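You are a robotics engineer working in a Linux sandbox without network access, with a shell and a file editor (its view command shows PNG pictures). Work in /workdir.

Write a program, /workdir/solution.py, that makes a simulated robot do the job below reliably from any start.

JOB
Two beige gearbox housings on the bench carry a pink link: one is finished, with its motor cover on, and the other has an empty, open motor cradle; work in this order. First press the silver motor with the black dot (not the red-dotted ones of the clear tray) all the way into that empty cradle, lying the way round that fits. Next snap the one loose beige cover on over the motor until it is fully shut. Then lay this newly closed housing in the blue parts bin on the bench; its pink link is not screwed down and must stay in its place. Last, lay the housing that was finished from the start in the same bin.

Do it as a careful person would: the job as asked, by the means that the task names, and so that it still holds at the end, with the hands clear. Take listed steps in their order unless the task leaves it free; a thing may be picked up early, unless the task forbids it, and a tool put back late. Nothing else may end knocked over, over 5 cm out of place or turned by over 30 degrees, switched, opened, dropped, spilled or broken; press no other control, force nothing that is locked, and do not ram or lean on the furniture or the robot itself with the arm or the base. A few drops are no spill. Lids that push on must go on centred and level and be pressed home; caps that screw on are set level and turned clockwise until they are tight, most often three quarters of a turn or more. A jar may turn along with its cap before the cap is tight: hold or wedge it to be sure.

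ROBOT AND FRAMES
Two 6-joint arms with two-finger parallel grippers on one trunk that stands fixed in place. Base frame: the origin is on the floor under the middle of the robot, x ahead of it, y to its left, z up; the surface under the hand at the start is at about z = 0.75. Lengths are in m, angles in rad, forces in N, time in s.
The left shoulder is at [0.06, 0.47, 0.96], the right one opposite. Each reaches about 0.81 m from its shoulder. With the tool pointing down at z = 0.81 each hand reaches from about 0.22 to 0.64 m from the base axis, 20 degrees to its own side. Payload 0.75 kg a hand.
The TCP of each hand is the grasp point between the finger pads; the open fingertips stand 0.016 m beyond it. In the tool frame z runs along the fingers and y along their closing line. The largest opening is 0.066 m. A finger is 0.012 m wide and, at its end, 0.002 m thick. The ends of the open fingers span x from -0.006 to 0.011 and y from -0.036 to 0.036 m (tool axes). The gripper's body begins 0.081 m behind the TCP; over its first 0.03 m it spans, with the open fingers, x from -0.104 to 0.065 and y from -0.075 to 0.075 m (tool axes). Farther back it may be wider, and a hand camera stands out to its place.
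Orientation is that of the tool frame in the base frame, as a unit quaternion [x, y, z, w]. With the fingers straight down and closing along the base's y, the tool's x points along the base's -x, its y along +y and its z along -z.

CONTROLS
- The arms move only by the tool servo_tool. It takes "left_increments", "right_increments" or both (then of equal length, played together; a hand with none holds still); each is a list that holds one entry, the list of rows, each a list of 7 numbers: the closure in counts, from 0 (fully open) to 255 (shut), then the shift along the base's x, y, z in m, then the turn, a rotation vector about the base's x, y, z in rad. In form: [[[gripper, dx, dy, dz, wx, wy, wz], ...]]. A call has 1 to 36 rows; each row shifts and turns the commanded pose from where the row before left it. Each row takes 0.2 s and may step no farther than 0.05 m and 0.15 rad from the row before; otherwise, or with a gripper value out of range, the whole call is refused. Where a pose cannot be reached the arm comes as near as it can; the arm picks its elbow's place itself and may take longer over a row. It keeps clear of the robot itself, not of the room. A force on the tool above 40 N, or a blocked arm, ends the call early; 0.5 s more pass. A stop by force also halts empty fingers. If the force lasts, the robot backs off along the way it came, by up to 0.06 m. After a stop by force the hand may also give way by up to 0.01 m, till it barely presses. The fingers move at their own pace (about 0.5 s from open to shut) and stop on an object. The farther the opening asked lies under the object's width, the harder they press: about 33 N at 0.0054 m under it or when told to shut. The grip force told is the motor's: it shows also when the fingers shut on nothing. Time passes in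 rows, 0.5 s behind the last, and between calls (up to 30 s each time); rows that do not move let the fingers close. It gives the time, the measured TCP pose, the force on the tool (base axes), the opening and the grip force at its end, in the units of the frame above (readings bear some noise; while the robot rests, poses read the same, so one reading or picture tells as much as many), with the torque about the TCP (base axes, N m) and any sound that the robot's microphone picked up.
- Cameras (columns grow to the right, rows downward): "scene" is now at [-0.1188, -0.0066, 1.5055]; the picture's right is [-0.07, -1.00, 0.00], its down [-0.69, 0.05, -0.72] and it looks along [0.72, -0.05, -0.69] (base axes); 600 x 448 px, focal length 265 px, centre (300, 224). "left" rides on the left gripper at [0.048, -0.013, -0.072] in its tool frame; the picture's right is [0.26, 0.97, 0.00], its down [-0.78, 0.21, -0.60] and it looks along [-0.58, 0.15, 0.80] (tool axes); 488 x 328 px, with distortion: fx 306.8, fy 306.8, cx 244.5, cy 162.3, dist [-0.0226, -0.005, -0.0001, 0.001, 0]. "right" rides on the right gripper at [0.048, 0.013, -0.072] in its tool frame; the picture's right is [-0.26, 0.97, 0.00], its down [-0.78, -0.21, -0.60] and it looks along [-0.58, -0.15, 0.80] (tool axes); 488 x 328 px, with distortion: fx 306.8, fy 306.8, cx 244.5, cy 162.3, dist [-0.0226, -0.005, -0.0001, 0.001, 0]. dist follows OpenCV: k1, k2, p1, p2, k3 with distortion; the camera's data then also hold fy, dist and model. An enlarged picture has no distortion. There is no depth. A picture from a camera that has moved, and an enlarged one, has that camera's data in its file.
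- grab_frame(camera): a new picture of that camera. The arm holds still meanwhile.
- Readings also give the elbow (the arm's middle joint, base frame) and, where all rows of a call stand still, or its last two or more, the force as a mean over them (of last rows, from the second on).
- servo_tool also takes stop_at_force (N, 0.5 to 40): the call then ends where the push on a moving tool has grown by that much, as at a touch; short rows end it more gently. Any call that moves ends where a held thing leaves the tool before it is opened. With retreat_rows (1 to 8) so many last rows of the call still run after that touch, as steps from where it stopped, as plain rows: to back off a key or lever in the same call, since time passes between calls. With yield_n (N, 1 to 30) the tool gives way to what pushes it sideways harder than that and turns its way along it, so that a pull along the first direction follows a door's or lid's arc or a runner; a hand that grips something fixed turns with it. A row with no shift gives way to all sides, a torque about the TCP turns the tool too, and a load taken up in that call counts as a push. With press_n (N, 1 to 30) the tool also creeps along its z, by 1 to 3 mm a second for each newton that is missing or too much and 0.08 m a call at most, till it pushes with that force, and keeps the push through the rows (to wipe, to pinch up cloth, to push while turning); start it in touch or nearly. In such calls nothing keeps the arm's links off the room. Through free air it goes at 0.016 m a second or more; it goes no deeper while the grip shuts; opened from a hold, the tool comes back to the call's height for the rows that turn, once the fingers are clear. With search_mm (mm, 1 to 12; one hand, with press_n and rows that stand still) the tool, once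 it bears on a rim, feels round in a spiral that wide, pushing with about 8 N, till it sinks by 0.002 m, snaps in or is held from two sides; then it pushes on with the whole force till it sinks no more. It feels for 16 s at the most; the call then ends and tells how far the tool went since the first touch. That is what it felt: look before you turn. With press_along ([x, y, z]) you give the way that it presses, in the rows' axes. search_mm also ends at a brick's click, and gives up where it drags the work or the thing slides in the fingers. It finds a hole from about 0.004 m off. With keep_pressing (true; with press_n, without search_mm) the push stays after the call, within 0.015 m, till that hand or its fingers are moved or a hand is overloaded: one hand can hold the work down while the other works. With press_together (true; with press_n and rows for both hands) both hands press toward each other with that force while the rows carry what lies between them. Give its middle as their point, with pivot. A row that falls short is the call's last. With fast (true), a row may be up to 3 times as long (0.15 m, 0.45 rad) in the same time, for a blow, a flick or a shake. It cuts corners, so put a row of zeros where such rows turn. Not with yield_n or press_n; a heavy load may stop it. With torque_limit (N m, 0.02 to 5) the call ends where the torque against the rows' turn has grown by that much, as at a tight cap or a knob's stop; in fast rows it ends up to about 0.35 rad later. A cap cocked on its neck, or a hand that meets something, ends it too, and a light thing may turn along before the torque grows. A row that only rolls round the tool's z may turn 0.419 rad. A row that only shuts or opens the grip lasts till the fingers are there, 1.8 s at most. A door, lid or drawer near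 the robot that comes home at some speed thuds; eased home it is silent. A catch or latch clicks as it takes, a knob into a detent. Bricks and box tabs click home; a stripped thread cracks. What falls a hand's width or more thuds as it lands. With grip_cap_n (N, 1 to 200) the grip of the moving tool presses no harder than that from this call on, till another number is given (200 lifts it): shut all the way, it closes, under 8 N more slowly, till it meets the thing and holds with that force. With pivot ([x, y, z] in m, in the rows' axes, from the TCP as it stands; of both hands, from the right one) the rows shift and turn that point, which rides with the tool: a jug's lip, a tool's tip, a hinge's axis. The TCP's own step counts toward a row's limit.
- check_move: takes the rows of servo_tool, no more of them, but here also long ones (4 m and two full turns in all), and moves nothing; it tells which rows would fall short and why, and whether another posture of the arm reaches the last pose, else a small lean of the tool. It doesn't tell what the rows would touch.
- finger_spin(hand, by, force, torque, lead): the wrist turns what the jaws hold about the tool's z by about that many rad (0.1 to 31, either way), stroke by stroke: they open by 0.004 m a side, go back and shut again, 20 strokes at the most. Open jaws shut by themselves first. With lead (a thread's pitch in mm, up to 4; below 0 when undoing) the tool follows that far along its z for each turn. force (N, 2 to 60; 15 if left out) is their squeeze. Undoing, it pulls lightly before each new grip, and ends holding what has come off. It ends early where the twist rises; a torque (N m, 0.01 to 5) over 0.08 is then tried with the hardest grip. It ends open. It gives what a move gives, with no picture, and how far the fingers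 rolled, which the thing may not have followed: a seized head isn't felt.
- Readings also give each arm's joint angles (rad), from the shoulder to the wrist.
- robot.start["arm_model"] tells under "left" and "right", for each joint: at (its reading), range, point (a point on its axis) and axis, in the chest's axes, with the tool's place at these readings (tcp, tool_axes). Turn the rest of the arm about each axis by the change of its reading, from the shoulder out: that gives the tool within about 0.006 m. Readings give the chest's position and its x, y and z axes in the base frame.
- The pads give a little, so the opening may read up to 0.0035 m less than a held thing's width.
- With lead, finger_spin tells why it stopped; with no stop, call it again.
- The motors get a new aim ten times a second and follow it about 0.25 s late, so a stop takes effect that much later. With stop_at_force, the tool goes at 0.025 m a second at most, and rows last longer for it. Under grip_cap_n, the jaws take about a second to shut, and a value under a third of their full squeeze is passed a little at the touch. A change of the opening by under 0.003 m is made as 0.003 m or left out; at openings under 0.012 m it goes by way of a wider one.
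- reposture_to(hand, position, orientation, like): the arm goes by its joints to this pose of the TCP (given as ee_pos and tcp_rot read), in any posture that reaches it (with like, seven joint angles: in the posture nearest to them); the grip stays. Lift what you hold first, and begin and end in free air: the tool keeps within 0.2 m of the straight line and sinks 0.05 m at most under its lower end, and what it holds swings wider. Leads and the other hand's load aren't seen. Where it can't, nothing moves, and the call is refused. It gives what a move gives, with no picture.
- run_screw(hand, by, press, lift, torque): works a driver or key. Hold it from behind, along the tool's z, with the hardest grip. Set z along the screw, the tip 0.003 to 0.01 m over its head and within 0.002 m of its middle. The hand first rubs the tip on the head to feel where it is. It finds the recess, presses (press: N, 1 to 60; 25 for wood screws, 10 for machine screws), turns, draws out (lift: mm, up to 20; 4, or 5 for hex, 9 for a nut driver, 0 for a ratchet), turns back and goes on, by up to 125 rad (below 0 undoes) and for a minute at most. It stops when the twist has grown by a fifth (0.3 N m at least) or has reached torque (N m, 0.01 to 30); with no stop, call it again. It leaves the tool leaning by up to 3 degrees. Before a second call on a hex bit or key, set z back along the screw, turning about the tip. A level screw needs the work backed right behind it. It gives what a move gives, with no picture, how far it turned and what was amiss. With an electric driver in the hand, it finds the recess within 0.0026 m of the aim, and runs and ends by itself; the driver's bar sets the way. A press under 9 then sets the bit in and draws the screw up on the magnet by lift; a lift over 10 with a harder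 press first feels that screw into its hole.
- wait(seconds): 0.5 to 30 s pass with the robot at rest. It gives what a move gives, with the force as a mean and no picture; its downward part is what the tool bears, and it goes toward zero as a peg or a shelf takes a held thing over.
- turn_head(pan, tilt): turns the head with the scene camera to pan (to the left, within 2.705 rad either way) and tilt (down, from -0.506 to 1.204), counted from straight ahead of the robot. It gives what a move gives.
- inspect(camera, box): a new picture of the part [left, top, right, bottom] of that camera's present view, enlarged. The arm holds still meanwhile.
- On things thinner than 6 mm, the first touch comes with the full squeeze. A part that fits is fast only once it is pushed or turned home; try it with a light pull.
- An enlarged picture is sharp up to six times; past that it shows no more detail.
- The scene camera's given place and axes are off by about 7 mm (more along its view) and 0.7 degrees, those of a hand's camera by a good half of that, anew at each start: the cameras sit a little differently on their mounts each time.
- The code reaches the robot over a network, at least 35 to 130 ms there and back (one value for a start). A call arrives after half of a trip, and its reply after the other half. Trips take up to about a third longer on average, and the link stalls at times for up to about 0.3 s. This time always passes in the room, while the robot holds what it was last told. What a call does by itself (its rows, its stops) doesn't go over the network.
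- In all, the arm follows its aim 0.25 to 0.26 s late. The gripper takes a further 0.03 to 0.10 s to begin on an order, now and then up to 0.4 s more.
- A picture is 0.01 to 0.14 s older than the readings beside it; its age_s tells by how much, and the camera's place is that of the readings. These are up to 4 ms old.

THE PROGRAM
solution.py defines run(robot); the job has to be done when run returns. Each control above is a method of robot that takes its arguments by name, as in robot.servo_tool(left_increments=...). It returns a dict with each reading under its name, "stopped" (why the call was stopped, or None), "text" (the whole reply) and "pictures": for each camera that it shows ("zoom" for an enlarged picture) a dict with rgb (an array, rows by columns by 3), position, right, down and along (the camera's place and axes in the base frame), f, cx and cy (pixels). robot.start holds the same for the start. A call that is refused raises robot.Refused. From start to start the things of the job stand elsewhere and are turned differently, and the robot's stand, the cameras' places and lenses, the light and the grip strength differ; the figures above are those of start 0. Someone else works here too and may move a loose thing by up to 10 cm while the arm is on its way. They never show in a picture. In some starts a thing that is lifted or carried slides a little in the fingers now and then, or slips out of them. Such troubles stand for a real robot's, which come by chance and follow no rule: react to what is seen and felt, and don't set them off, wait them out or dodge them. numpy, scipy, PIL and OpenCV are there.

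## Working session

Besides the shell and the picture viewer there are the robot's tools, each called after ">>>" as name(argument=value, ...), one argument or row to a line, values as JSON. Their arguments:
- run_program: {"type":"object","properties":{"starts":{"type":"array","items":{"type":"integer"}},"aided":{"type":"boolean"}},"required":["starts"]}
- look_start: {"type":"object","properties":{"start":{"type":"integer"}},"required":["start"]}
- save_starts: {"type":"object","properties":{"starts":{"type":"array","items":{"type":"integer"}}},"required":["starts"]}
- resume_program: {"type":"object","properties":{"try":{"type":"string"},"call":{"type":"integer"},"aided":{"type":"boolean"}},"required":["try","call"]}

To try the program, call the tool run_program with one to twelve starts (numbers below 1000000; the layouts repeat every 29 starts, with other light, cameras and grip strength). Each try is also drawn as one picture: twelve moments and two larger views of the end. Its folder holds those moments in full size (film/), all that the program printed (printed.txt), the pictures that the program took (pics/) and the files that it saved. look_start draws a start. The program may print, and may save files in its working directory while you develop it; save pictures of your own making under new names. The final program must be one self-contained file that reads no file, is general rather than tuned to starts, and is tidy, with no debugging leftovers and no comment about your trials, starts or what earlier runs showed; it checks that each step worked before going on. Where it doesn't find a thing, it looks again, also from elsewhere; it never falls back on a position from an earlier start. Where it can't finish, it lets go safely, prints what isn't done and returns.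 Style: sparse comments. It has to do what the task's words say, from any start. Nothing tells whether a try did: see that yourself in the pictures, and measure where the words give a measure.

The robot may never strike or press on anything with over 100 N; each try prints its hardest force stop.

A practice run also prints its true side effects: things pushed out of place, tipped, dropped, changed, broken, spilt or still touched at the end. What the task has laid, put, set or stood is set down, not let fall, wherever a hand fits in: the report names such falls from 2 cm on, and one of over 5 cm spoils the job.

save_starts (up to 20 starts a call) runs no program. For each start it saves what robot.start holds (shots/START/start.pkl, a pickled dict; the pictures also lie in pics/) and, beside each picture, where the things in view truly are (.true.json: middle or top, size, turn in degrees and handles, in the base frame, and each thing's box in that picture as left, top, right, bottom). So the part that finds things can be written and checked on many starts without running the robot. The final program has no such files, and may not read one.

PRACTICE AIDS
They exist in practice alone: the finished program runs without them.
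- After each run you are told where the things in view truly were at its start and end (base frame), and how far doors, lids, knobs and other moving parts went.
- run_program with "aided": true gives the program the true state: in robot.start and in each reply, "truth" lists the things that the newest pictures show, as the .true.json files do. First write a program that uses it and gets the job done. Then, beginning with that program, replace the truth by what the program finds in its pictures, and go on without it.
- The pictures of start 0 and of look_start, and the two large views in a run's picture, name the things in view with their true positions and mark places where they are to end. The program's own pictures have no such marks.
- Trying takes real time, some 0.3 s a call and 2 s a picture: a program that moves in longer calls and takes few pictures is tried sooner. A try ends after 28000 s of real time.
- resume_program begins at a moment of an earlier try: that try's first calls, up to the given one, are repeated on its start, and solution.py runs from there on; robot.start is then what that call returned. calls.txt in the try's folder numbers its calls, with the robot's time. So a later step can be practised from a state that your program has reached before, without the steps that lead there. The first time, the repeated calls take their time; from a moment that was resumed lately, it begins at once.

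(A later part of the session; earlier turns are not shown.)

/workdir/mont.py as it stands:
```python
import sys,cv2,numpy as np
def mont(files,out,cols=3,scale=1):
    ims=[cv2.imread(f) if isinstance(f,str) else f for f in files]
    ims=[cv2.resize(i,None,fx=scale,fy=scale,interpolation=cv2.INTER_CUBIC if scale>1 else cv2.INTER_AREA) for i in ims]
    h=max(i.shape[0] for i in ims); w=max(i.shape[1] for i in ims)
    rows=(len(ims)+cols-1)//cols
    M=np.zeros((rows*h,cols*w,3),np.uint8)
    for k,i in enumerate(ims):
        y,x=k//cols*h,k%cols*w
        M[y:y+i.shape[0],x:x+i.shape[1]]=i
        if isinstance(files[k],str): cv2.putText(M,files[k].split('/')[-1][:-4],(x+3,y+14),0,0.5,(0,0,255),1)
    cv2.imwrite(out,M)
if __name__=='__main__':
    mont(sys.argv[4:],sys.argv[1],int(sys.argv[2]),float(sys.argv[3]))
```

View /workdir/v/a.png

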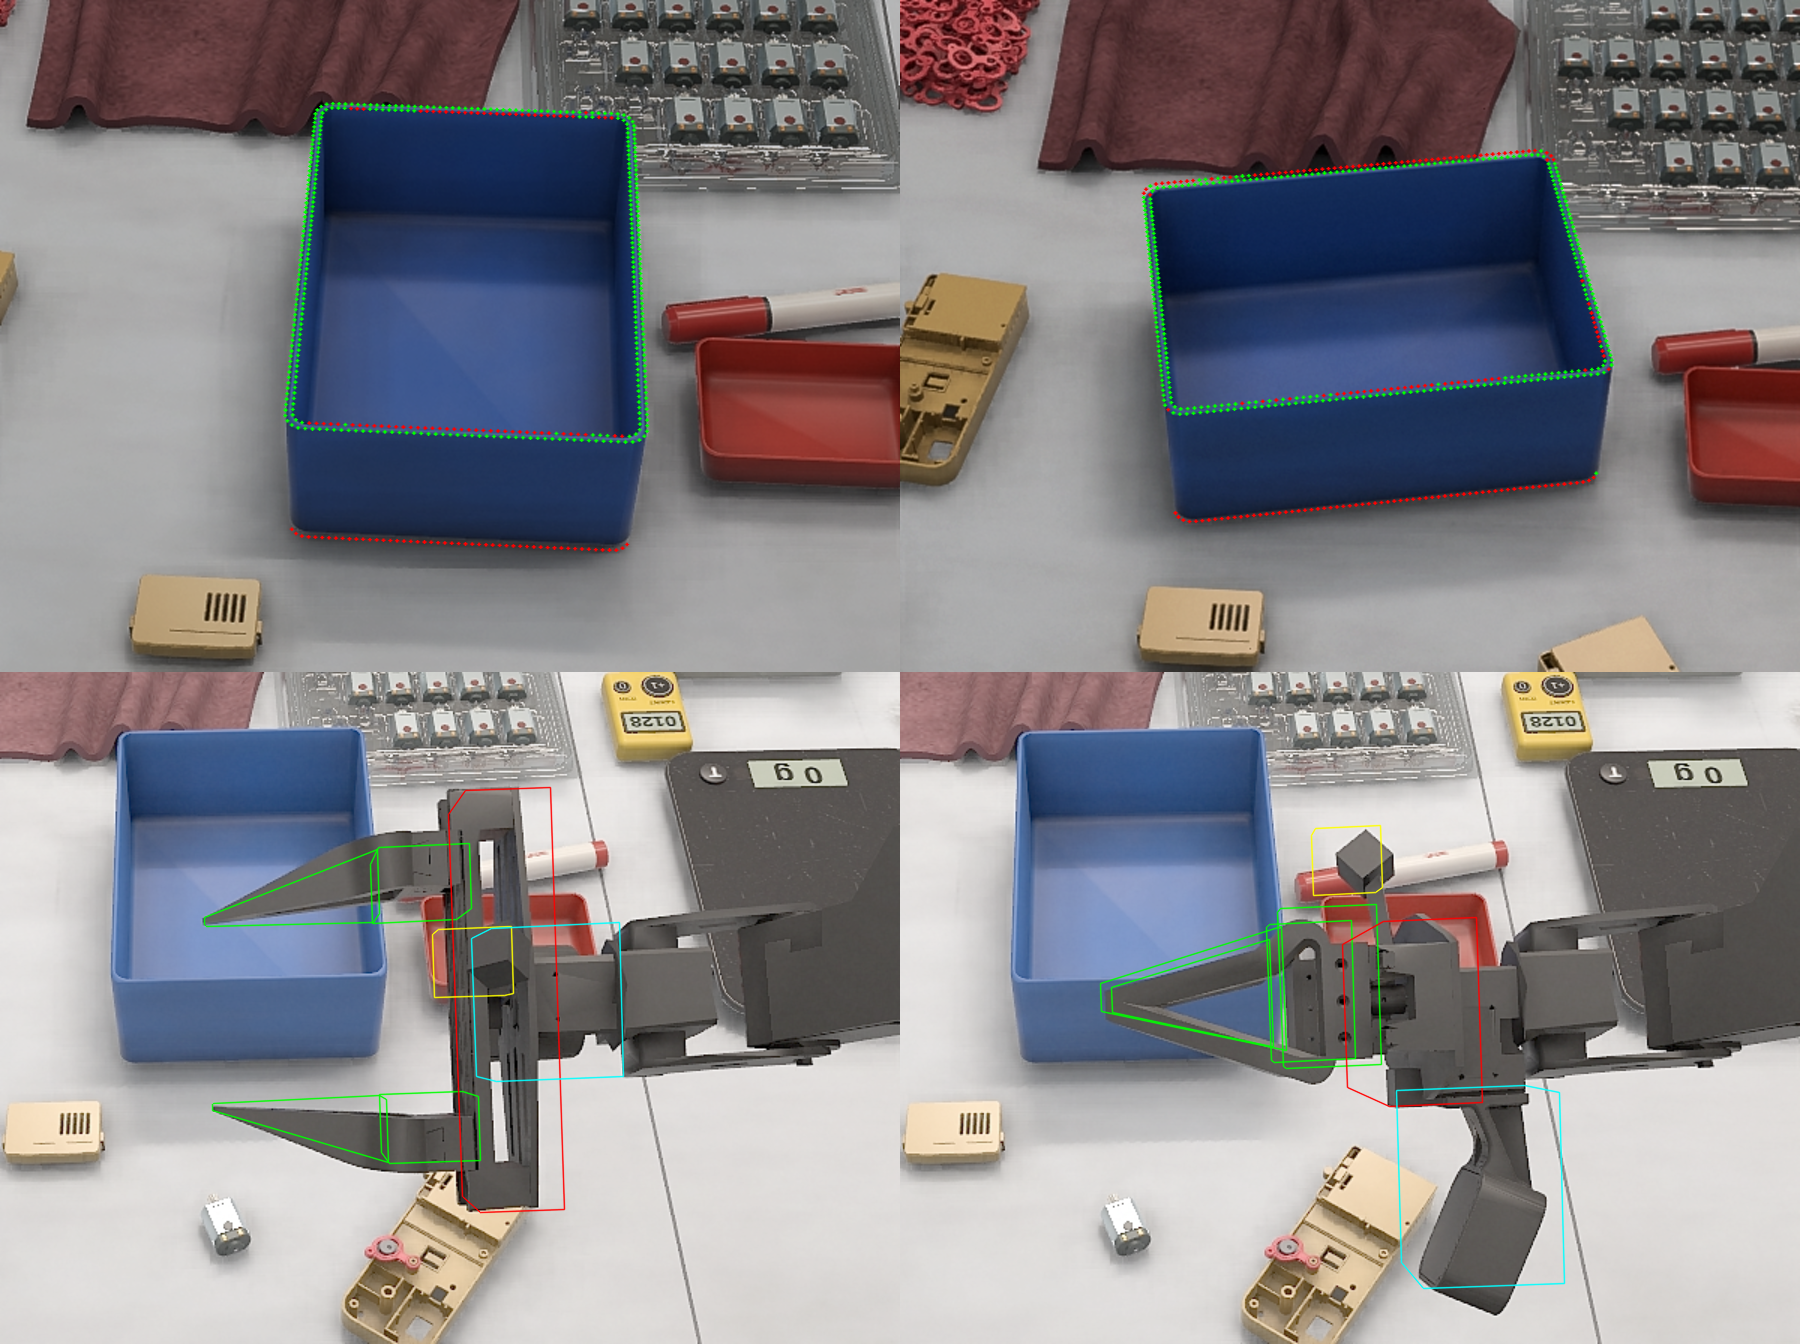

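```bash
cd /workdir && ls && wc -l src/*.py && cat src/a_geom.py src/b_kin.py
```

```text
CP.pkl
HP.pkl
Tclosed.pkl
V_open.pkl
armtest.py
ba1.py
ba2.py
ba3.py
ba4.py
base0.py
dev.py
devdraw.py
exp1.py
kin.py
modeldev.py
mont.py
pics
runs
shots
showq.py
solution.py
src
start0
t1.py
t2.py
t3.py
t4.py
t5.py
t6.py
tab.py
truth.txt
v
vz.py
   95 src/a_geom.py
   64 src/b_kin.py
  229 src/c_fit.py
  115 src/d_models.py
  127 src/e_arm.py
  630 total
import itertools

import cv2
import numpy as np
from scipy.spatial.transform import Rotation

MM = 0.001
BENCH = 0.75
UP = np.array([0.0, 0.0, 1.0])


class Trouble(Exception):
    pass


# ---------------------------------------------------------------- poses

def rot(v):
    return cv2.Rodrigues(np.asarray(v, float))[0]


def rotvec(R):
    return Rotation.from_matrix(R[:3, :3]).as_rotvec()


def rx(a):
    c, s = np.cos(a), np.sin(a)
    return np.array([[1, 0, 0], [0, c, -s], [0, s, c]])


def ry(a):
    c, s = np.cos(a), np.sin(a)
    return np.array([[c, 0, s], [0, 1, 0], [-s, 0, c]])


def rz(a):
    c, s = np.cos(a), np.sin(a)
    return np.array([[c, -s, 0], [s, c, 0], [0, 0, 1]])


def pose(p=(0, 0, 0), R=None):
    T = np.eye(4)
    T[:3, 3] = p
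    if R is not None:
        T[:3, :3] = R
    return T


def inv(T):
    return pose(-T[:3, :3].T @ T[:3, 3], T[:3, :3].T)


def apply(T, X):
    return np.asarray(X, float) @ T[:3, :3].T + T[:3, 3]


def shifted(T, d):
    return pose(T[:3, 3] + d, T[:3, :3])


def raised(T, h):
    return shifted(T, UP * h)


def lying(x, y, yaw):
    return pose((x, y, BENCH), rz(yaw))


def yaw_of(T):
    return np.arctan2(T[1, 0] - T[0, 1], T[0, 0] + T[1, 1])


def tilt_of(T):
    return np.arccos(np.clip(T[2, 2], -1, 1))


def levelled(T):
    return lying(T[0, 3], T[1, 3], yaw_of(T))


def norm(v):
    return float(np.linalg.norm(v))


def wrap(a):
    return (a + np.pi) % (2 * np.pi) - np.pi


def frame(x, y, z):
    u, _, v = np.linalg.svd(np.column_stack([x, y, z]))
    return u @ v


def box_corners(x, y, z):
    return np.array(list(itertools.product(x, y, z)), float) * MM
# ---------------------------------------------------------------- arm kinematics, for the point between the fingertips

SIDE = {"right": 1, "left": -1}
TIP = pose((2.5 * MM, 0, 16 * MM))
UPPER_ARM, FOREARM, WRIST, ELBOW_BEND = 0.30594, 0.3, 0.2, 0.1974
LOWEST = np.array([-3.05, -1.81, 0.035, -3.05, -1.83, -3.05])
HIGHEST = np.array([3.05, 1.2217, 3.1, 3.05, 2.199, 3.05])
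DOWN = np.diag([-1.0, 1.0, -1.0])


def shoulder(side):
    return np.array([0.06, -0.47 * side, 0.96])


def forward(q, side):
    a, b = q[1] + ELBOW_BEND, q[1] + q[2]
    swing = rz(side * q[0])
    wrist = shoulder(side) + swing @ [UPPER_ARM * np.sin(a) + FOREARM * np.sin(b), 0,
                                      UPPER_ARM * np.cos(a) + FOREARM * np.cos(b)]
    R = swing @ ry(b) @ rz(side * q[3]) @ ry(q[4]) @ rz(side * q[5])
    return pose(wrist + WRIST * R[:, 2], R) @ TIP


def inverse(T, side):
    """Joint angles for a pose; the arm is stretched towards one that is too far."""
    R = T[:3, :3]
    d = T[:3, 3] - R @ (TIP[:3, 3] + UP * WRIST) - shoulder(side)
    swing = np.arctan2(d[1], d[0])
    bend = np.arccos(np.clip((d @ d - UPPER_ARM ** 2 - FOREARM ** 2) / (2 * UPPER_ARM * FOREARM), -1, 1))
    a = np.arctan2(np.hypot(d[0], d[1]), d[2]) - np.arctan2(FOREARM * np.sin(bend), UPPER_ARM + FOREARM * np.cos(bend))
    M = (rz(swing) @ ry(a + bend)).T @ R
    return np.array([side * swing, a - ELBOW_BEND, bend + ELBOW_BEND, side * np.arctan2(M[1, 2], M[0, 2]),
                     np.arccos(np.clip(M[2, 2], -1, 1)), side * np.arctan2(M[2, 1], -M[2, 0])])


def jacobian(q, side):
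    T = forward(q, side)
    return np.column_stack([forward(q + d, side)[:3, 3] - T[:3, 3] for d in np.eye(6) * 1e-5]) / 1e-5


def leeway(T, side):
    """How far, in rad, a pose stays from the joints' limits and from a stretched elbow or wrist."""
    q = inverse(T, side)
    return min((q - LOWEST).min(), (HIGHEST - q).min(), q[2] - ELBOW_BEND - 0.2, q[4] - 0.25)


def blend(A, B, t):
    return pose(A[:3, 3] + t * (B - A)[:3, 3], rot(t * rotvec(B[:3, :3] @ A[:3, :3].T)) @ A[:3, :3])


def apart(A, B):
    return norm((B - A)[:3, 3]), norm(rotvec(B[:3, :3] @ A[:3, :3].T))


def line(A, B, side, pace=0.03):
    """Poses from A to B: the tip goes straight, the hand turns as its joints do, eased in and out."""
    qa, qb = inverse(A, side), inverse(B, side)
    n = max(1, int(np.ceil(1.3 * max(norm((B - A)[:3, 3]) / pace, np.abs(qb - qa).max() / (4 * pace)) - 0.2)))
    t = np.arange(1, n + 1) / n
    t = t - 0.3 * np.sin(2 * np.pi * t) / (2 * np.pi)
    turn = (lambda s: blend(A, B, s)) if np.abs(qb - qa).max() < 0.6 else (lambda s: forward(qa + s * (qb - qa), side))
    return [pose(A[:3, 3] + s * (B - A)[:3, 3], turn(s)[:3, :3]) for s in t[:-1]] + [B]
```

```bash
cd /workdir && cat src/c_fit.py src/d_models.py
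```

```text
# ---------------------------------------------------------------- fitting edge models to pictures

YELLOW, BRIGHT, ORANGE, CONTRAST, BLUE = range(5)


class Model:
    """Edge samples in mm. Seen from outside, an edge has the higher value of its channel on its left."""

    def __init__(self, step, hull):
        self.step, self.hull, self.parts = step, hull, []

    def edge(self, points, channel=YELLOW, face=UP, limb=False, weight=1.0):
        P = np.asarray(points, float)
        run = np.r_[0, np.cumsum(np.linalg.norm(np.diff(P, axis=0), axis=1))]
        n = max(1, round(run[-1] / self.step))
        at = lambda s: np.column_stack([np.interp(s, run, P[:, k]) for k in range(3)])
        s = (np.arange(n) + 0.5) * run[-1] / n
        along = at(s + 0.05) - at(s - 0.05)
        along /= np.linalg.norm(along, axis=1)[:, None]
        faces = face(at(s), along) if callable(face) else np.tile(face, (n, 1))
        self.parts.append((at(s) * MM, along, faces, np.full(n, channel), np.full(n, limb), np.full(n, weight)))

    def done(self):
        self.X, self.along, self.face, self.channel, self.limb, self.weight = map(np.concatenate, zip(*self.parts))
        self.centre = self.hull.mean(0)
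        return self


def outward(X, along):
    return np.cross(along, UP)


def arc(x, y, z, r, a0=0, a1=360):
    a = np.radians(np.linspace(a0, a1, 25))
    return np.column_stack([x + r * np.cos(a), y + r * np.sin(a), np.full(25, z)])


def oblong(x0, x1, y0, y1, z, r=0.01):
    P = np.vstack([arc(x1 - r, y1 - r, z, r, 0, 90), arc(x0 + r, y1 - r, z, r, 90, 180),
                   arc(x0 + r, y0 + r, z, r, 180, 270), arc(x1 - r, y0 + r, z, r, 270, 360)])
    return np.vstack([P, P[:1]])


class View:
    """An undistorted picture, white-balanced on the bench, with its camera's pose."""

    def __init__(self, picture, camera=None, white=None):
        self.f = picture["f"]
        self.c = np.array([picture["cx"], picture["cy"]]) - 0.5
        self.T = camera if camera is not None else pose(
            picture["position"], frame(picture["right"], picture["down"], picture["along"]))
        rgb = picture["rgb"].astype(np.float32)
        self.size = np.array(rgb.shape[1::-1])
        self.white = bench_white(rgb) if white is None else white
        self.rgb = rgb / self.white
        r, g, b = self.rgb.transpose(2, 0, 1)
        self.planes = np.dstack([1.6 * (0.75 * g + 0.25 * r - b), (r + g + b) / 3, r - b, b - r])
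        self.hidden = np.zeros(rgb.shape[:2], np.uint8)
        self.blurs = {}

    def project(self, X):
        Y = apply(inv(self.T), X)
        return self.c + self.f * Y[..., :2] / np.maximum(Y[..., 2:], 1e-3)

    def ray(self, uv):
        return self.T[:3, :3] @ np.r_[(np.asarray(uv) - self.c) / self.f, 1]

    def on_level(self, uv, z):
        d = self.ray(uv)
        return self.T[:3, 3] + d * (z - self.T[2, 3]) / d[2]

    def scale(self, X):
        return self.f / max(apply(inv(self.T), X)[2], 0.02)

    def outline(self, X):
        return cv2.convexHull(np.clip(self.project(X), -9000, 9000).round().astype(np.int32))

    def mask(self, hulls, margin=0):
        m = np.zeros_like(self.hidden)
        for X in hulls:
            cv2.fillConvexPoly(m, self.outline(X), 1)
            if margin:
                cv2.polylines(m, [self.outline(X)], True, 1, max(1, int(2 * margin * self.scale(X.mean(0)))))
        return m

    def without(self, hulls, margin=0.7 * MM):
        other = object.__new__(View)
        other.__dict__.update(self.__dict__, hidden=self.hidden | self.mask(hulls, margin))
        return other

    def shows(self, uv):
        i = np.clip(uv.round().astype(int), 0, self.size - 1)
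        return np.all((uv > 2) & (uv < self.size - 3), axis=-1) & (self.hidden[i[..., 1], i[..., 0]] == 0)

    def blurred(self, sigma):
        sigma = 0.7 * 1.5 ** max(0, round(np.log(max(sigma, 0.7) / 0.7) / np.log(1.5)))
        if sigma not in self.blurs:
            self.blurs[sigma] = cv2.GaussianBlur(self.planes, (0, 0), sigma)
        return self.blurs[sigma], sigma

    def colour(self, X):
        uv = self.project(X)
        return sample(self.rgb, uv[None])[0][self.shows(uv)]


def bench_white(rgb):
    px = rgb[::4, ::4].reshape(-1, 3)
    level = px.mean(1)
    grey = (np.ptp(px, axis=1) < 0.3 * level) & (level > 70)
    if grey.sum() < 100:
        return np.full(3, 150, np.float32)
    px = px[grey]
    return np.median(px[px.mean(1) >= np.median(px.mean(1))], axis=0)


def sample(image, uv):
    uv = uv.astype(np.float32)
    return cv2.remap(image, uv[..., 0], uv[..., 1], cv2.INTER_LINEAR, borderMode=cv2.BORDER_REPLICATE)


def facing(view, model, T):
    """Samples turned to the camera: their indices, pixels and left-hand normals."""
    sight = apply(inv(T), view.T[:3, 3]) - model.X
    sight /= np.linalg.norm(sight, axis=1)[:, None]
    cos = (sight * model.face).sum(1)
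    i = np.flatnonzero(np.where(model.limb, np.abs(cos) < 0.053, cos > 0.06))
    uv = view.project(apply(T, model.X[i]))
    t = view.project(apply(T, model.X[i] + 1e-4 * model.along[i])) - uv
    t /= np.linalg.norm(t, axis=1)[:, None] + 1e-12
    return i, uv, np.column_stack([t[:, 1], -t[:, 0]])


def response(change, channel):
    pick = np.array([0, 1, 2, 1, 3])[channel].reshape(-1, *[1] * (change.ndim - 1))
    g = np.take_along_axis(change, pick, -1)[..., 0]
    either = channel == CONTRAST
    g[either] = np.hypot(g[either], 1.5 * change[either][..., 2])
    return g


def match_edges(view, model, T, reach):
    i, uv, n = facing(view, model, T)
    seen = view.shows(uv)
    i, uv, n = i[seen], uv[seen], n[seen]
    if not len(i):
        return i, uv, n, np.zeros(0)
    span = max(reach * view.scale(apply(T, model.centre)), 2.0)
    planes, sigma = view.blurred(span / 7)
    s = np.linspace(-span, span, 29)
    line = uv[:, None] + n[:, None] * s[None, :, None]
    d = n[:, None] * sigma
    g = response(sample(planes, line + d) - sample(planes, line - d), model.channel[i])
    peak = (g[:, 1:-1] >= g[:, :-2]) & (g[:, 1:-1] > g[:, 2:]) & (g[:, 1:-1] > 0.02) & view.shows(line[:, 1:-1])
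    merit = np.where(peak, np.sqrt(np.abs(g[:, 1:-1])) * np.exp(-(s[1:-1] / span) ** 2), 0)
    k, rows = merit.argmax(1) + 1, np.arange(len(i))
    a, b, c = g[rows, k - 1], g[rows, k], g[rows, k + 1]
    at = s[k] + (s[1] - s[0]) * np.clip(0.5 * (a - c) / np.minimum(a - 2 * b + c, -1e-9), -1, 1)
    return i, uv + n * at[:, None], n, np.where(merit.max(1) > 0, np.clip(b / 0.1, 0, 1), 0)


class Fit:
    def __init__(self, T, score, count):
        self.T, self.score, self.count = T, score, count


def fit(views, model, T, reaches=(2.5, 1.5, 0.9, 0.6, 0.5), firm=(20, 20, 20, 0.2, 0.2, 0.5), prior=None):
    """Refines a pose. firm: how far it may stray from the prior, in mm and rad along the model's axes."""
    prior = T if prior is None else prior
    stiff = 1 / (np.array(firm) * [MM, MM, MM, 1, 1, 1])
    about = pose(model.centre)
    score = count = 0
    for reach in np.array(reaches) * MM:
        found = [(v, *match_edges(v, model, T, reach)) for v in views]
        for _ in range(4):
            D = inv(prior @ about) @ T @ about
            H, b = np.diag(stiff ** 2), -stiff ** 2 * np.r_[D[:3, 3], rotvec(D)]
            good = total = count = 0
            for view, i, uv, n, strength in found:
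                if not len(i):
                    continue
                C = inv(view.T) @ T
                Y = apply(C, model.X[i])
                k = view.f / Y[:, 2:]
                r = ((uv - view.c - k * Y[:, :2]) * n).sum(1)
                g = k * np.column_stack([n, -(n * Y[:, :2]).sum(1) / Y[:, 2]]) @ C[:3, :3]
                J = np.hstack([g, np.cross(model.X[i] - model.centre, g)])
                soft = np.maximum(0.22 * reach * k[:, 0], 0.6)
                w = model.weight[i] * strength / (1 + (r / soft) ** 2) ** 1.5 / (3 * soft) ** 2
                H += J.T @ (J * w[:, None])
                b += J.T @ (w * r)
                near = np.abs(r) < np.maximum(0.25 * MM * k[:, 0], 0.9)
                good += (model.weight[i] * np.minimum(2 * strength, 1) * near).sum()
                total += model.weight[i].sum()
                count += len(i)
            step = np.linalg.solve(H, b)
            T = T @ about @ pose(step[:3], rot(step[3:])) @ inv(about)
            score = good / max(total, 25)
    return Fit(T, score, count)


def seek(view, model, T, span, turns, keep=3, grain=1.0):
    """Rough poses near T, slid on its level by up to span and turned by the given angles, best first."""
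    centre = apply(T, model.centre)
    k = view.scale(centre)
    stride = max(1, round(grain * MM * k))
    planes, sigma = view.blurred(stride)
    gy, gx = (d[::stride, ::stride] * 2 * sigma for d in np.gradient(planes, axis=(0, 1)))
    clear = view.hidden[::stride, ::stride, None] == 0
    m = max(1, int(span * k / stride))
    gx, gy = (np.pad(d * clear, ((2 * m, 2 * m), (2 * m, 2 * m), (0, 0))) for d in (gx, gy))
    rough = []
    for turn in turns:
        S = T @ pose(model.centre, rz(turn)) @ pose(-model.centre)
        i, uv, n = facing(view, model, S)
        cell = (uv / stride).round().astype(int) + m
        usable = np.flatnonzero(np.all((cell >= 0) & (cell < np.array(gx.shape[1::-1]) - 2 * m), axis=1))
        usable = usable[::max(1, len(usable) // 150)]
        if len(usable) < 8:
            continue
        change = np.stack([gx[y:y + 2 * m + 1, x:x + 2 * m + 1] * a + gy[y:y + 2 * m + 1, x:x + 2 * m + 1] * b
                           for (x, y), (a, b) in zip(cell[usable], n[usable].astype(np.float32))])
        g = np.tanh(response(change, model.channel[i[usable]]) / 0.12)
        total = np.tensordot(model.weight[i[usable]], g, 1) / len(usable)
        y, x = np.unravel_index(total.argmax(), total.shape)
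        there = view.on_level(view.project(centre) + stride * np.array([x - m, y - m]), centre[2])
        rough.append((total.max(), shifted(S, there - centre)))
    return [S for _, S in sorted(rough, key=lambda r: -r[0])[:keep]]
# ---------------------------------------------------------------- the parts, in mm, z = 0 where they stand

MOTOR_SEAT = pose(np.array([-13, 39, 2]) * MM)
COVER_SEAT = pose(np.array([0, 42.3, 9.76]) * MM)
BIN_HALF, BIN_RIM, BIN_WALL, BIN_FLOOR = np.array([75, 100]), 75, 3, 4


def cover_top(m, offset=(0, 0, 0)):
    m.edge(oblong(-25.95, 25.95, -17.6, 17.6, 12.5, 3.44) + offset)
    for x in -19.25 + 3.62 * np.arange(5):
        m.edge(oblong(x - 0.69, x + 0.69, -9.06, 4.52, 12.2, 0.68)[::-1] + offset)


def cover_model():
    m = Model(1.0, box_corners((-26, 26), (-17.6, 17.6), (3, 12.5)))
    cover_top(m)
    for side in ([[25.86, -14, 4.05], [25.86, 0, 4.05]], [[-25.86, 0, 4.05], [-25.86, -14, 4.05]],
                 [[15, 17.67, 4.05], [-15, 17.67, 4.05]]):
        m.edge(side, face=outward)
    return m.done()


def housing_model(cradle=False, cover=False):
    m = Model(1.5, box_corners((-26, 26), (-60, 60), (0, 19)))
    rim, deck, box = 13.39, 9.44, 19.16

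    def rear(z, inset=0):
        return np.vstack([arc(15.5, 49.52, z, 10.48 - inset, 0, 90), arc(-15.5, 49.52, z, 10.48 - inset, 90, 180)])

    def front(z):
        return np.vstack([arc(-22.16, -56.18, z, 3.82, 180, 270), arc(22.16, -56.18, z, 3.82, 270, 360)])

    m.edge(np.vstack([rear(0), front(0), rear(0)[:1]]), face=outward)
    m.edge([[-25.98, 22, rim], [-25.98, -18.4, rim]])
    m.edge([[25.98, -18.4, rim], [25.98, 6, rim]])
    m.edge(np.vstack([[-25.98, -18.4, box], [-25.98, -60, box], front(box)[25:], [25.98, -44, box]]))
    for hole in ((-17.02, 12.99, deck, 1.42), (-23.56, -30.41, box, 0.71), (-21.07, -10.93, 14.51, 0.9)):
        m.edge(arc(*hole)[::-1])
    m.edge([[x, y, 9.56] for x, y in ((-4.78, 8.77), (5.75, 8.77), (5.75, -0.59), (-4.78, -0.59), (-4.78, 1.62),
                                      (4.23, 1.62), (4.23, 6.3), (-4.78, 6.3), (-4.78, 8.77))])
    m.edge(oblong(15.09, 16.88, -39.74, -29.74, box)[::-1])
    if cradle:
        m.edge(np.vstack([[25.98, 26, rim], rear(rim), [-25.98, 22, rim]]))
        m.edge(np.vstack([[24.36, 27, rim], rear(rim, 1.62), [-24.36, 26, rim]])[::-1])
        for x, y, z, outer, inner in ((7, 39, 19.45, 3.68, 1.91), (19.04, 51.97, 14.42, 2.48, 0.9)):
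            m.edge(arc(x, y, z, outer))
            m.edge(arc(x, y, z, inner)[::-1])
        m.edge([[-0.6, 26, 11.51], [-0.6, 54.29, 11.51], [-8, 54.29, 11.51]])
        m.edge([[-2.04, 53, 11.51], [-2.04, 27, 11.51]])
        m.edge([[-9.49, 23.2, deck], [-9.49, 16.65, deck], [-16.51, 16.65, deck], [-16.51, 23.2, deck]])
    if cover:
        cover_top(m, COVER_SEAT[:3, 3] / MM)
    return m.done()


def motor_model():
    m = Model(0.7, box_corners((-10, 10), (-11.9, 11.9), (0, 15)))
    flat = np.arcsin(0.75)

    def section(y, radius=10, start=-1):
        t = np.linspace(start * flat, flat, 12)
        half = np.column_stack([radius * np.cos(t), np.full(12, y), 7.5 + radius * np.sin(t)])
        return np.vstack([half, half[::-1] * [-1, 1, 1]])

    def radial(X, along):
        n = np.cross([0, -1, 0], along)
        return n * np.sign((n * (X - [0, 0, 7.5])).sum(1))[:, None]

    m.edge(arc(0, 4.08, 15, 2.89)[::-1], BRIGHT, weight=2)
    m.edge(oblong(-3.93, 3.93, -10.25, -9.25, 15, 0.4)[::-1], BRIGHT)
    m.edge(section(6.81, start=0.4), BRIGHT, radial)
    m.edge(section(-11.87), CONTRAST, radial)
    m.edge(section(11.87, 9.82), CONTRAST, radial)
    for s in (-1, 1):
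        m.edge(oblong(4.37 * s - 0.95, 4.37 * s + 0.95, 8.41, 11.87, 15.23), ORANGE, weight=2)
        m.edge([[6.6 * s, -10.9, 15], [6.6 * s, 5.8, 15]], CONTRAST, weight=0.5)
        for t in np.radians(np.arange(-45, 46, 6)):
            n = np.array([s * np.cos(t), 0, np.sin(t)])
            m.edge([10 * n + [0, -10.9, 7.5], 10 * n + [0, 3.8, 7.5]], CONTRAST, n, True, 0.5)
    return m.done()


def bin_model():
    x, y = BIN_HALF
    m = Model(5.0, box_corners((-x, x), (-y, y), (0, BIN_RIM)))
    m.edge(oblong(-x, x, -y, y, BIN_RIM, 8), CONTRAST)
    m.edge(oblong(BIN_WALL - x, x - BIN_WALL, BIN_WALL - y, y - BIN_WALL, BIN_RIM, 5), CONTRAST, weight=0.5)
    m.edge(oblong(-x, x, -y, y, 0, 8), BLUE, outward)
    return m.done()


def fingertip_model(width):
    m = Model(0.8, box_corners((-5, 5), (-33, 33), (-20, 0)))
    for s in (-1, 1):
        y = s * (width / MM / 2 + 0.06)
        outer = [[10.38, y + 9.34 * s, -22], [4.97, y + 2.28 * s, 0]]
        inner = [[4.97, y, 0], [-4.97, y, 0], [-10.38, y + 1.25 * s, -22]]
        for points in (outer, inner):
            m.edge(points[::-s], BRIGHT, -UP)
    return m.done()


def finger_hulls(width):
    hulls = []
    for s in (-1, 1):
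        y = s * width / MM / 2
        hulls += [np.vstack([box_corners((-5, 5), (y, y + 2.3 * s), [0]), box_corners((-21, 21), (y, y + 25 * s), [-60])]),
                  box_corners((-29, 29), (y, y + 27 * s), (-58, -80))]
    return hulls


HOUSING_OPEN, HOUSING_SHUT = housing_model(cradle=True), housing_model(cover=True)
HOUSING_BASE, COVER, MOTOR, BIN = housing_model(), cover_model(), motor_model(), bin_model()
```

```bash
cd /workdir && cat src/e_arm.py exp1.py dev.py devdraw.py tab.py
```

```text
# ---------------------------------------------------------------- arms

OPEN = 66 * MM
TRAVEL = BENCH + 0.11
JOINT_FRICTION = np.array([0.0028, 0.022, 0.009, 0.0015, 0.003, 0.005])
JOINT_STIFFNESS = np.array([150.0, 150.0, 220.0, 45.0, 45.0, 45.0])


class Arm:
    """Poses are those of the point between the fingertips, corrected by what the hand's camera last saw."""

    def __init__(self, rig, name):
        self.rig, self.name, self.side = rig, name, SIDE[name]
        self.twist, self.rise = np.eye(3), 0.0
        self.closure, self.held, self.in_hand = 0, None, None
        self.aim = pose(self.now()[:3, 3], DOWN)
        self.lead = np.column_stack([np.zeros(6), JOINT_FRICTION])
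        self.doubt = np.array([np.diag([0.01, 0.15 * b]) ** 2 for b in JOINT_FRICTION])
        picture = rig.reading["pictures"][name]
        self.lens = {k: picture[k] for k in ("f", "cx", "cy")}
        self.size = np.array(picture["rgb"].shape[1::-1])
        self.mount = inv(self.reported()) @ View(picture).T
        self.white = None

    def sense(self, what):
        return self.rig.reading[f"{self.name}_{what}"]

    def reported(self):
        return pose(self.sense("ee_pos"), Rotation.from_quat(self.sense("tcp_rot")).as_matrix()) @ TIP

    def joints(self):
        q = np.delete(self.sense("joint angles"), 2)
        J = jacobian(q, self.side)
        return q + J.T @ np.linalg.solve(J @ J.T + 0.3 * np.eye(3), (self.reported() - forward(q, self.side))[:3, 3])

    def now(self):
        T = forward(self.joints(), self.side)
        return pose(T[:3, 3] + UP * self.rise, self.twist @ T[:3, :3])

    def raw(self, T):
        return pose(T[:3, 3] - UP * self.rise, self.twist.T @ T[:3, :3])

    def play(self, aims, **options):
        rows = []
        for T in aims:
            A, B = self.aim @ inv(TIP), T @ inv(TIP)
            step = np.r_[(B - A)[:3, 3], rotvec(B[:3, :3] @ A[:3, :3].T)]
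            n = int(max(norm(step[:3]) / 0.049, norm(step[3:]) / 0.148)) + 1
            rows += [[self.closure, *map(float, step / n)]] * n
            self.aim = T
        for i in range(0, len(rows), 36):
            reply = self.rig.call("servo_tool", **{self.name + "_increments": [rows[i:i + 36]]}, **options)
            if reply["stopped"]:
                self.aim = self.reported()
                raise Trouble(f"the {self.name} arm stopped: {reply['stopped']}")

    def follow(self, poses):
        """Each joint's command leads it by its sag and friction, both learnt along the way."""
        start = q = self.joints()
        way, aims = np.zeros(6), []
        for T in poses:
            step = inverse(self.raw(T), self.side) - q
            way = np.where(np.abs(step) > 4e-4, np.sign(step), way)
            q = q + step
            aims.append(q + self.lead[:, 0] + way * self.lead[:, 1])
        self.play([forward(a, self.side) for a in aims + aims[-1:] + [q + self.lead[:, 0]]])
        lag = aims[-1] - self.joints()
        for j in np.flatnonzero(way):
            self.doubt[j, 0, 0] += (0.015 * norm((q - start)[1:])) ** 2 + 0.0003 ** 2
            h = np.array([1, way[j]])
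            gain = self.doubt[j] @ h / (h @ self.doubt[j] @ h + 0.001 ** 2)
            self.lead[j] += gain * (lag[j] - h @ self.lead[j])
            self.doubt[j] -= np.outer(gain, h @ self.doubt[j])

    def move(self, *goals, pace=0.03, within=None):
        stops = [self.now(), *goals]
        self.follow([T for A, B in zip(stops, stops[1:]) for T in line(A, B, self.side, pace)])
        for _ in range(3 if within else 0):
            shift, turn = apart(self.now(), goals[-1])
            if shift + 0.05 * turn < within:
                break
            self.follow(goals[-1:])

    def travel(self, goal, width=None):
        here = self.now()
        self.move(*[raised(T, TRAVEL - T[2, 3]) for T in (here, goal) if T[2, 3] < TRAVEL - 0.01], goal, pace=0.036)

    def park(self):
        home = pose((0.3, -0.47 * self.side, BENCH + 0.16), rz(0.8 * self.side) @ DOWN)
        if apart(self.now(), home)[0] > 0.05:
            self.travel(home)

    def spread(self, width):
        self.closure = int(np.clip(round(255 * (1 - width / OPEN)), 0, 255))

    def look(self, points=None, margin=6 * MM):
        """An enlarged picture round the given points, with the fingers masked."""
        here = self.now()
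        whole = View(dict(self.lens, rgb=np.zeros((8, 8, 3))), here @ self.mount, 1)
        box = [0, 0, *self.size.tolist()] if points is None else zoom_box(whole, self.size, points, margin, 3)
        picture = self.rig.robot.inspect(camera=self.name, box=box)["pictures"]["zoom"]
        return View(picture, whole.T).without([apply(here, X) for X in finger_hulls(self.sense("width"))])

    def calibrate(self):
        """Finds the camera's true place from the fingertips in its picture."""
        for turn in (0.7, 0.7, -2.1, 0):
            here, view = self.now(), self.look()
            view.hidden[:] = 0
            model = fingertip_model(self.sense("width"))
            best = max((fit([view], model, here @ pose(np.array(d) * MM), (7, 5, 3, 2, 1, 0.6, 0.5),
                            (10, 10, 10, 0.006, 0.006, 0.006), here)
                        for d in itertools.product((-8, 0, 8), (-5, 5), (-8, 0, 8))), key=lambda f: f.score)
            if best.score > 0.8:
                self.mount = inv(best.T) @ view.T
                return
            self.move(pose(here[:3, 3], rz(-turn * self.side) @ here[:3, :3]))
        raise Trouble(f"the {self.name} camera does not show the fingertips clearly")


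def zoom_box(view, size, points, margin, most):
    uv = np.clip(view.project(points), 0, size)
    low, high = uv.min(0), uv.max(0)
    half = size * np.clip(((high - low + 2 * margin * view.scale(points.mean(0))) / size).max(), 1 / most, 1) / 2
    middle = np.clip((low + high) / 2, half, size - half)
    return np.r_[middle - half, middle + half].round().astype(int).tolist()


class Rig:
    def __init__(self, robot):
        self.robot, self.reading = robot, robot.start
        self.arms=[Arm(self,n) for n in SIDE]
    def call(self, control, **arguments):
        self.reading = getattr(self.robot, control)(**arguments)
        return self.reading
def run(robot):
    import pickle,time
    t0=time.time()
    rig=Rig(robot); out={'truth':robot.start.get('truth'),'pics':{}}
    for a in rig.arms:
        a.park(); M=a.mount
    r=rig.call('turn_head',pan=0.05,tilt=0.85)
    pic=robot.grab_frame(camera='scene')['pictures']['scene']; v=View(pic); out['pics']['whole']=pic
    X=box_corners((190,720),(-380,470),[750])
    b=zoom_box(v,v.size,X,0,6); print(b)
    out['pics']['over']=robot.inspect(camera='scene',box=b)['pictures']['zoom']
    for t in out['truth']:
        if 'centre' in t and t['name'] in('black-dotted motor','housing with a loose link','closed motor housing','motor cover','pin bin') and not(t['name']=='motor cover' and t['centre'][2]>0.76) and t['name'] not in out['pics']:
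            out['pics'][t['name']]=robot.inspect(camera='scene',box=zoom_box(v,v.size,np.array([t['centre']]),0.15 if 'bin' in t['name'] else 0.08,6))['pictures']['zoom']
    pickle.dump(out,open('log.pkl','wb')); print('real',time.time()-t0)
import glob,json,pickle,time,sys
for f in sorted(glob.glob('/workdir/src/*.py')): exec(compile(open(f).read(),f,'exec'))
from mont import mont
np.set_printoptions(precision=2,suppress=True,linewidth=200)
def loadpic(f):
    p=json.load(open(f[:-4]+'.json')); p['rgb']=cv2.imread(f)[:,:,::-1].copy(); return p
exec(open('/workdir/devdraw.py').read())
def draw(view,fits,s=1.5,reach=0.6e-3):
    im=np.clip(view.rgb[:,:,::-1]*170,0,255).astype(np.uint8)
    im=np.ascontiguousarray(im); im[view.hidden>0,2]=np.minimum(im[view.hidden>0,2].astype(int)+45,255)
    im=cv2.resize(im,None,fx=s,fy=s,interpolation=cv2.INTER_CUBIC)
    for model,T in fits:
        i,uv,n,st=match_edges(view,model,T,reach); p=view.project(apply(T,model.X[i]))
        for a,b,w in zip(p,uv,st):
            good=w>0.3 and norm(a-b)<max(0.9,0.25e-3*view.scale(apply(T,model.centre)))
            cv2.circle(im,tuple((((a+0.5)*s-0.5)*8).astype(int)),8,(0,255,0) if good else (0,0,255),-1,cv2.LINE_AA,3)
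    return im
import json,pickle,numpy as np
names={}
for s in range(29):
    t=[]
    for c in ('scene','left','right'):
        t+=json.load(open(f'shots/{s}/pics/000_{c}.true.json'))['things']
    d={}
    for x in t:
        names.setdefault(x['name'],x)
        n=x['name']
        if n=='motor cover' and x['centre'][2]>0.76: continue
        if n=='pin bin' and 'top' in x: continue
        d[n]=x
    f=lambda n:('%6.3f %6.3f %5.0f'%(*d[n].get('centre',d[n].get('top'))[:2],d[n]['yaw'])) if n in d else ' '*19
    st=pickle.load(open(f'shots/{s}/start.pkl','rb'))
    print('%2d'%s,'M',f('black-dotted motor'),'| O',f('housing with a loose link'),'| C',f('closed motor housing'),'| cov',f('motor cover'),'| bin',f('pin bin'),'|',st['pictures']['scene']['position'],st['head pan, tilt'],st['chest position'], d['black-dotted motor']['foot_top_z'])
for n,x in names.items(): print(x)
```

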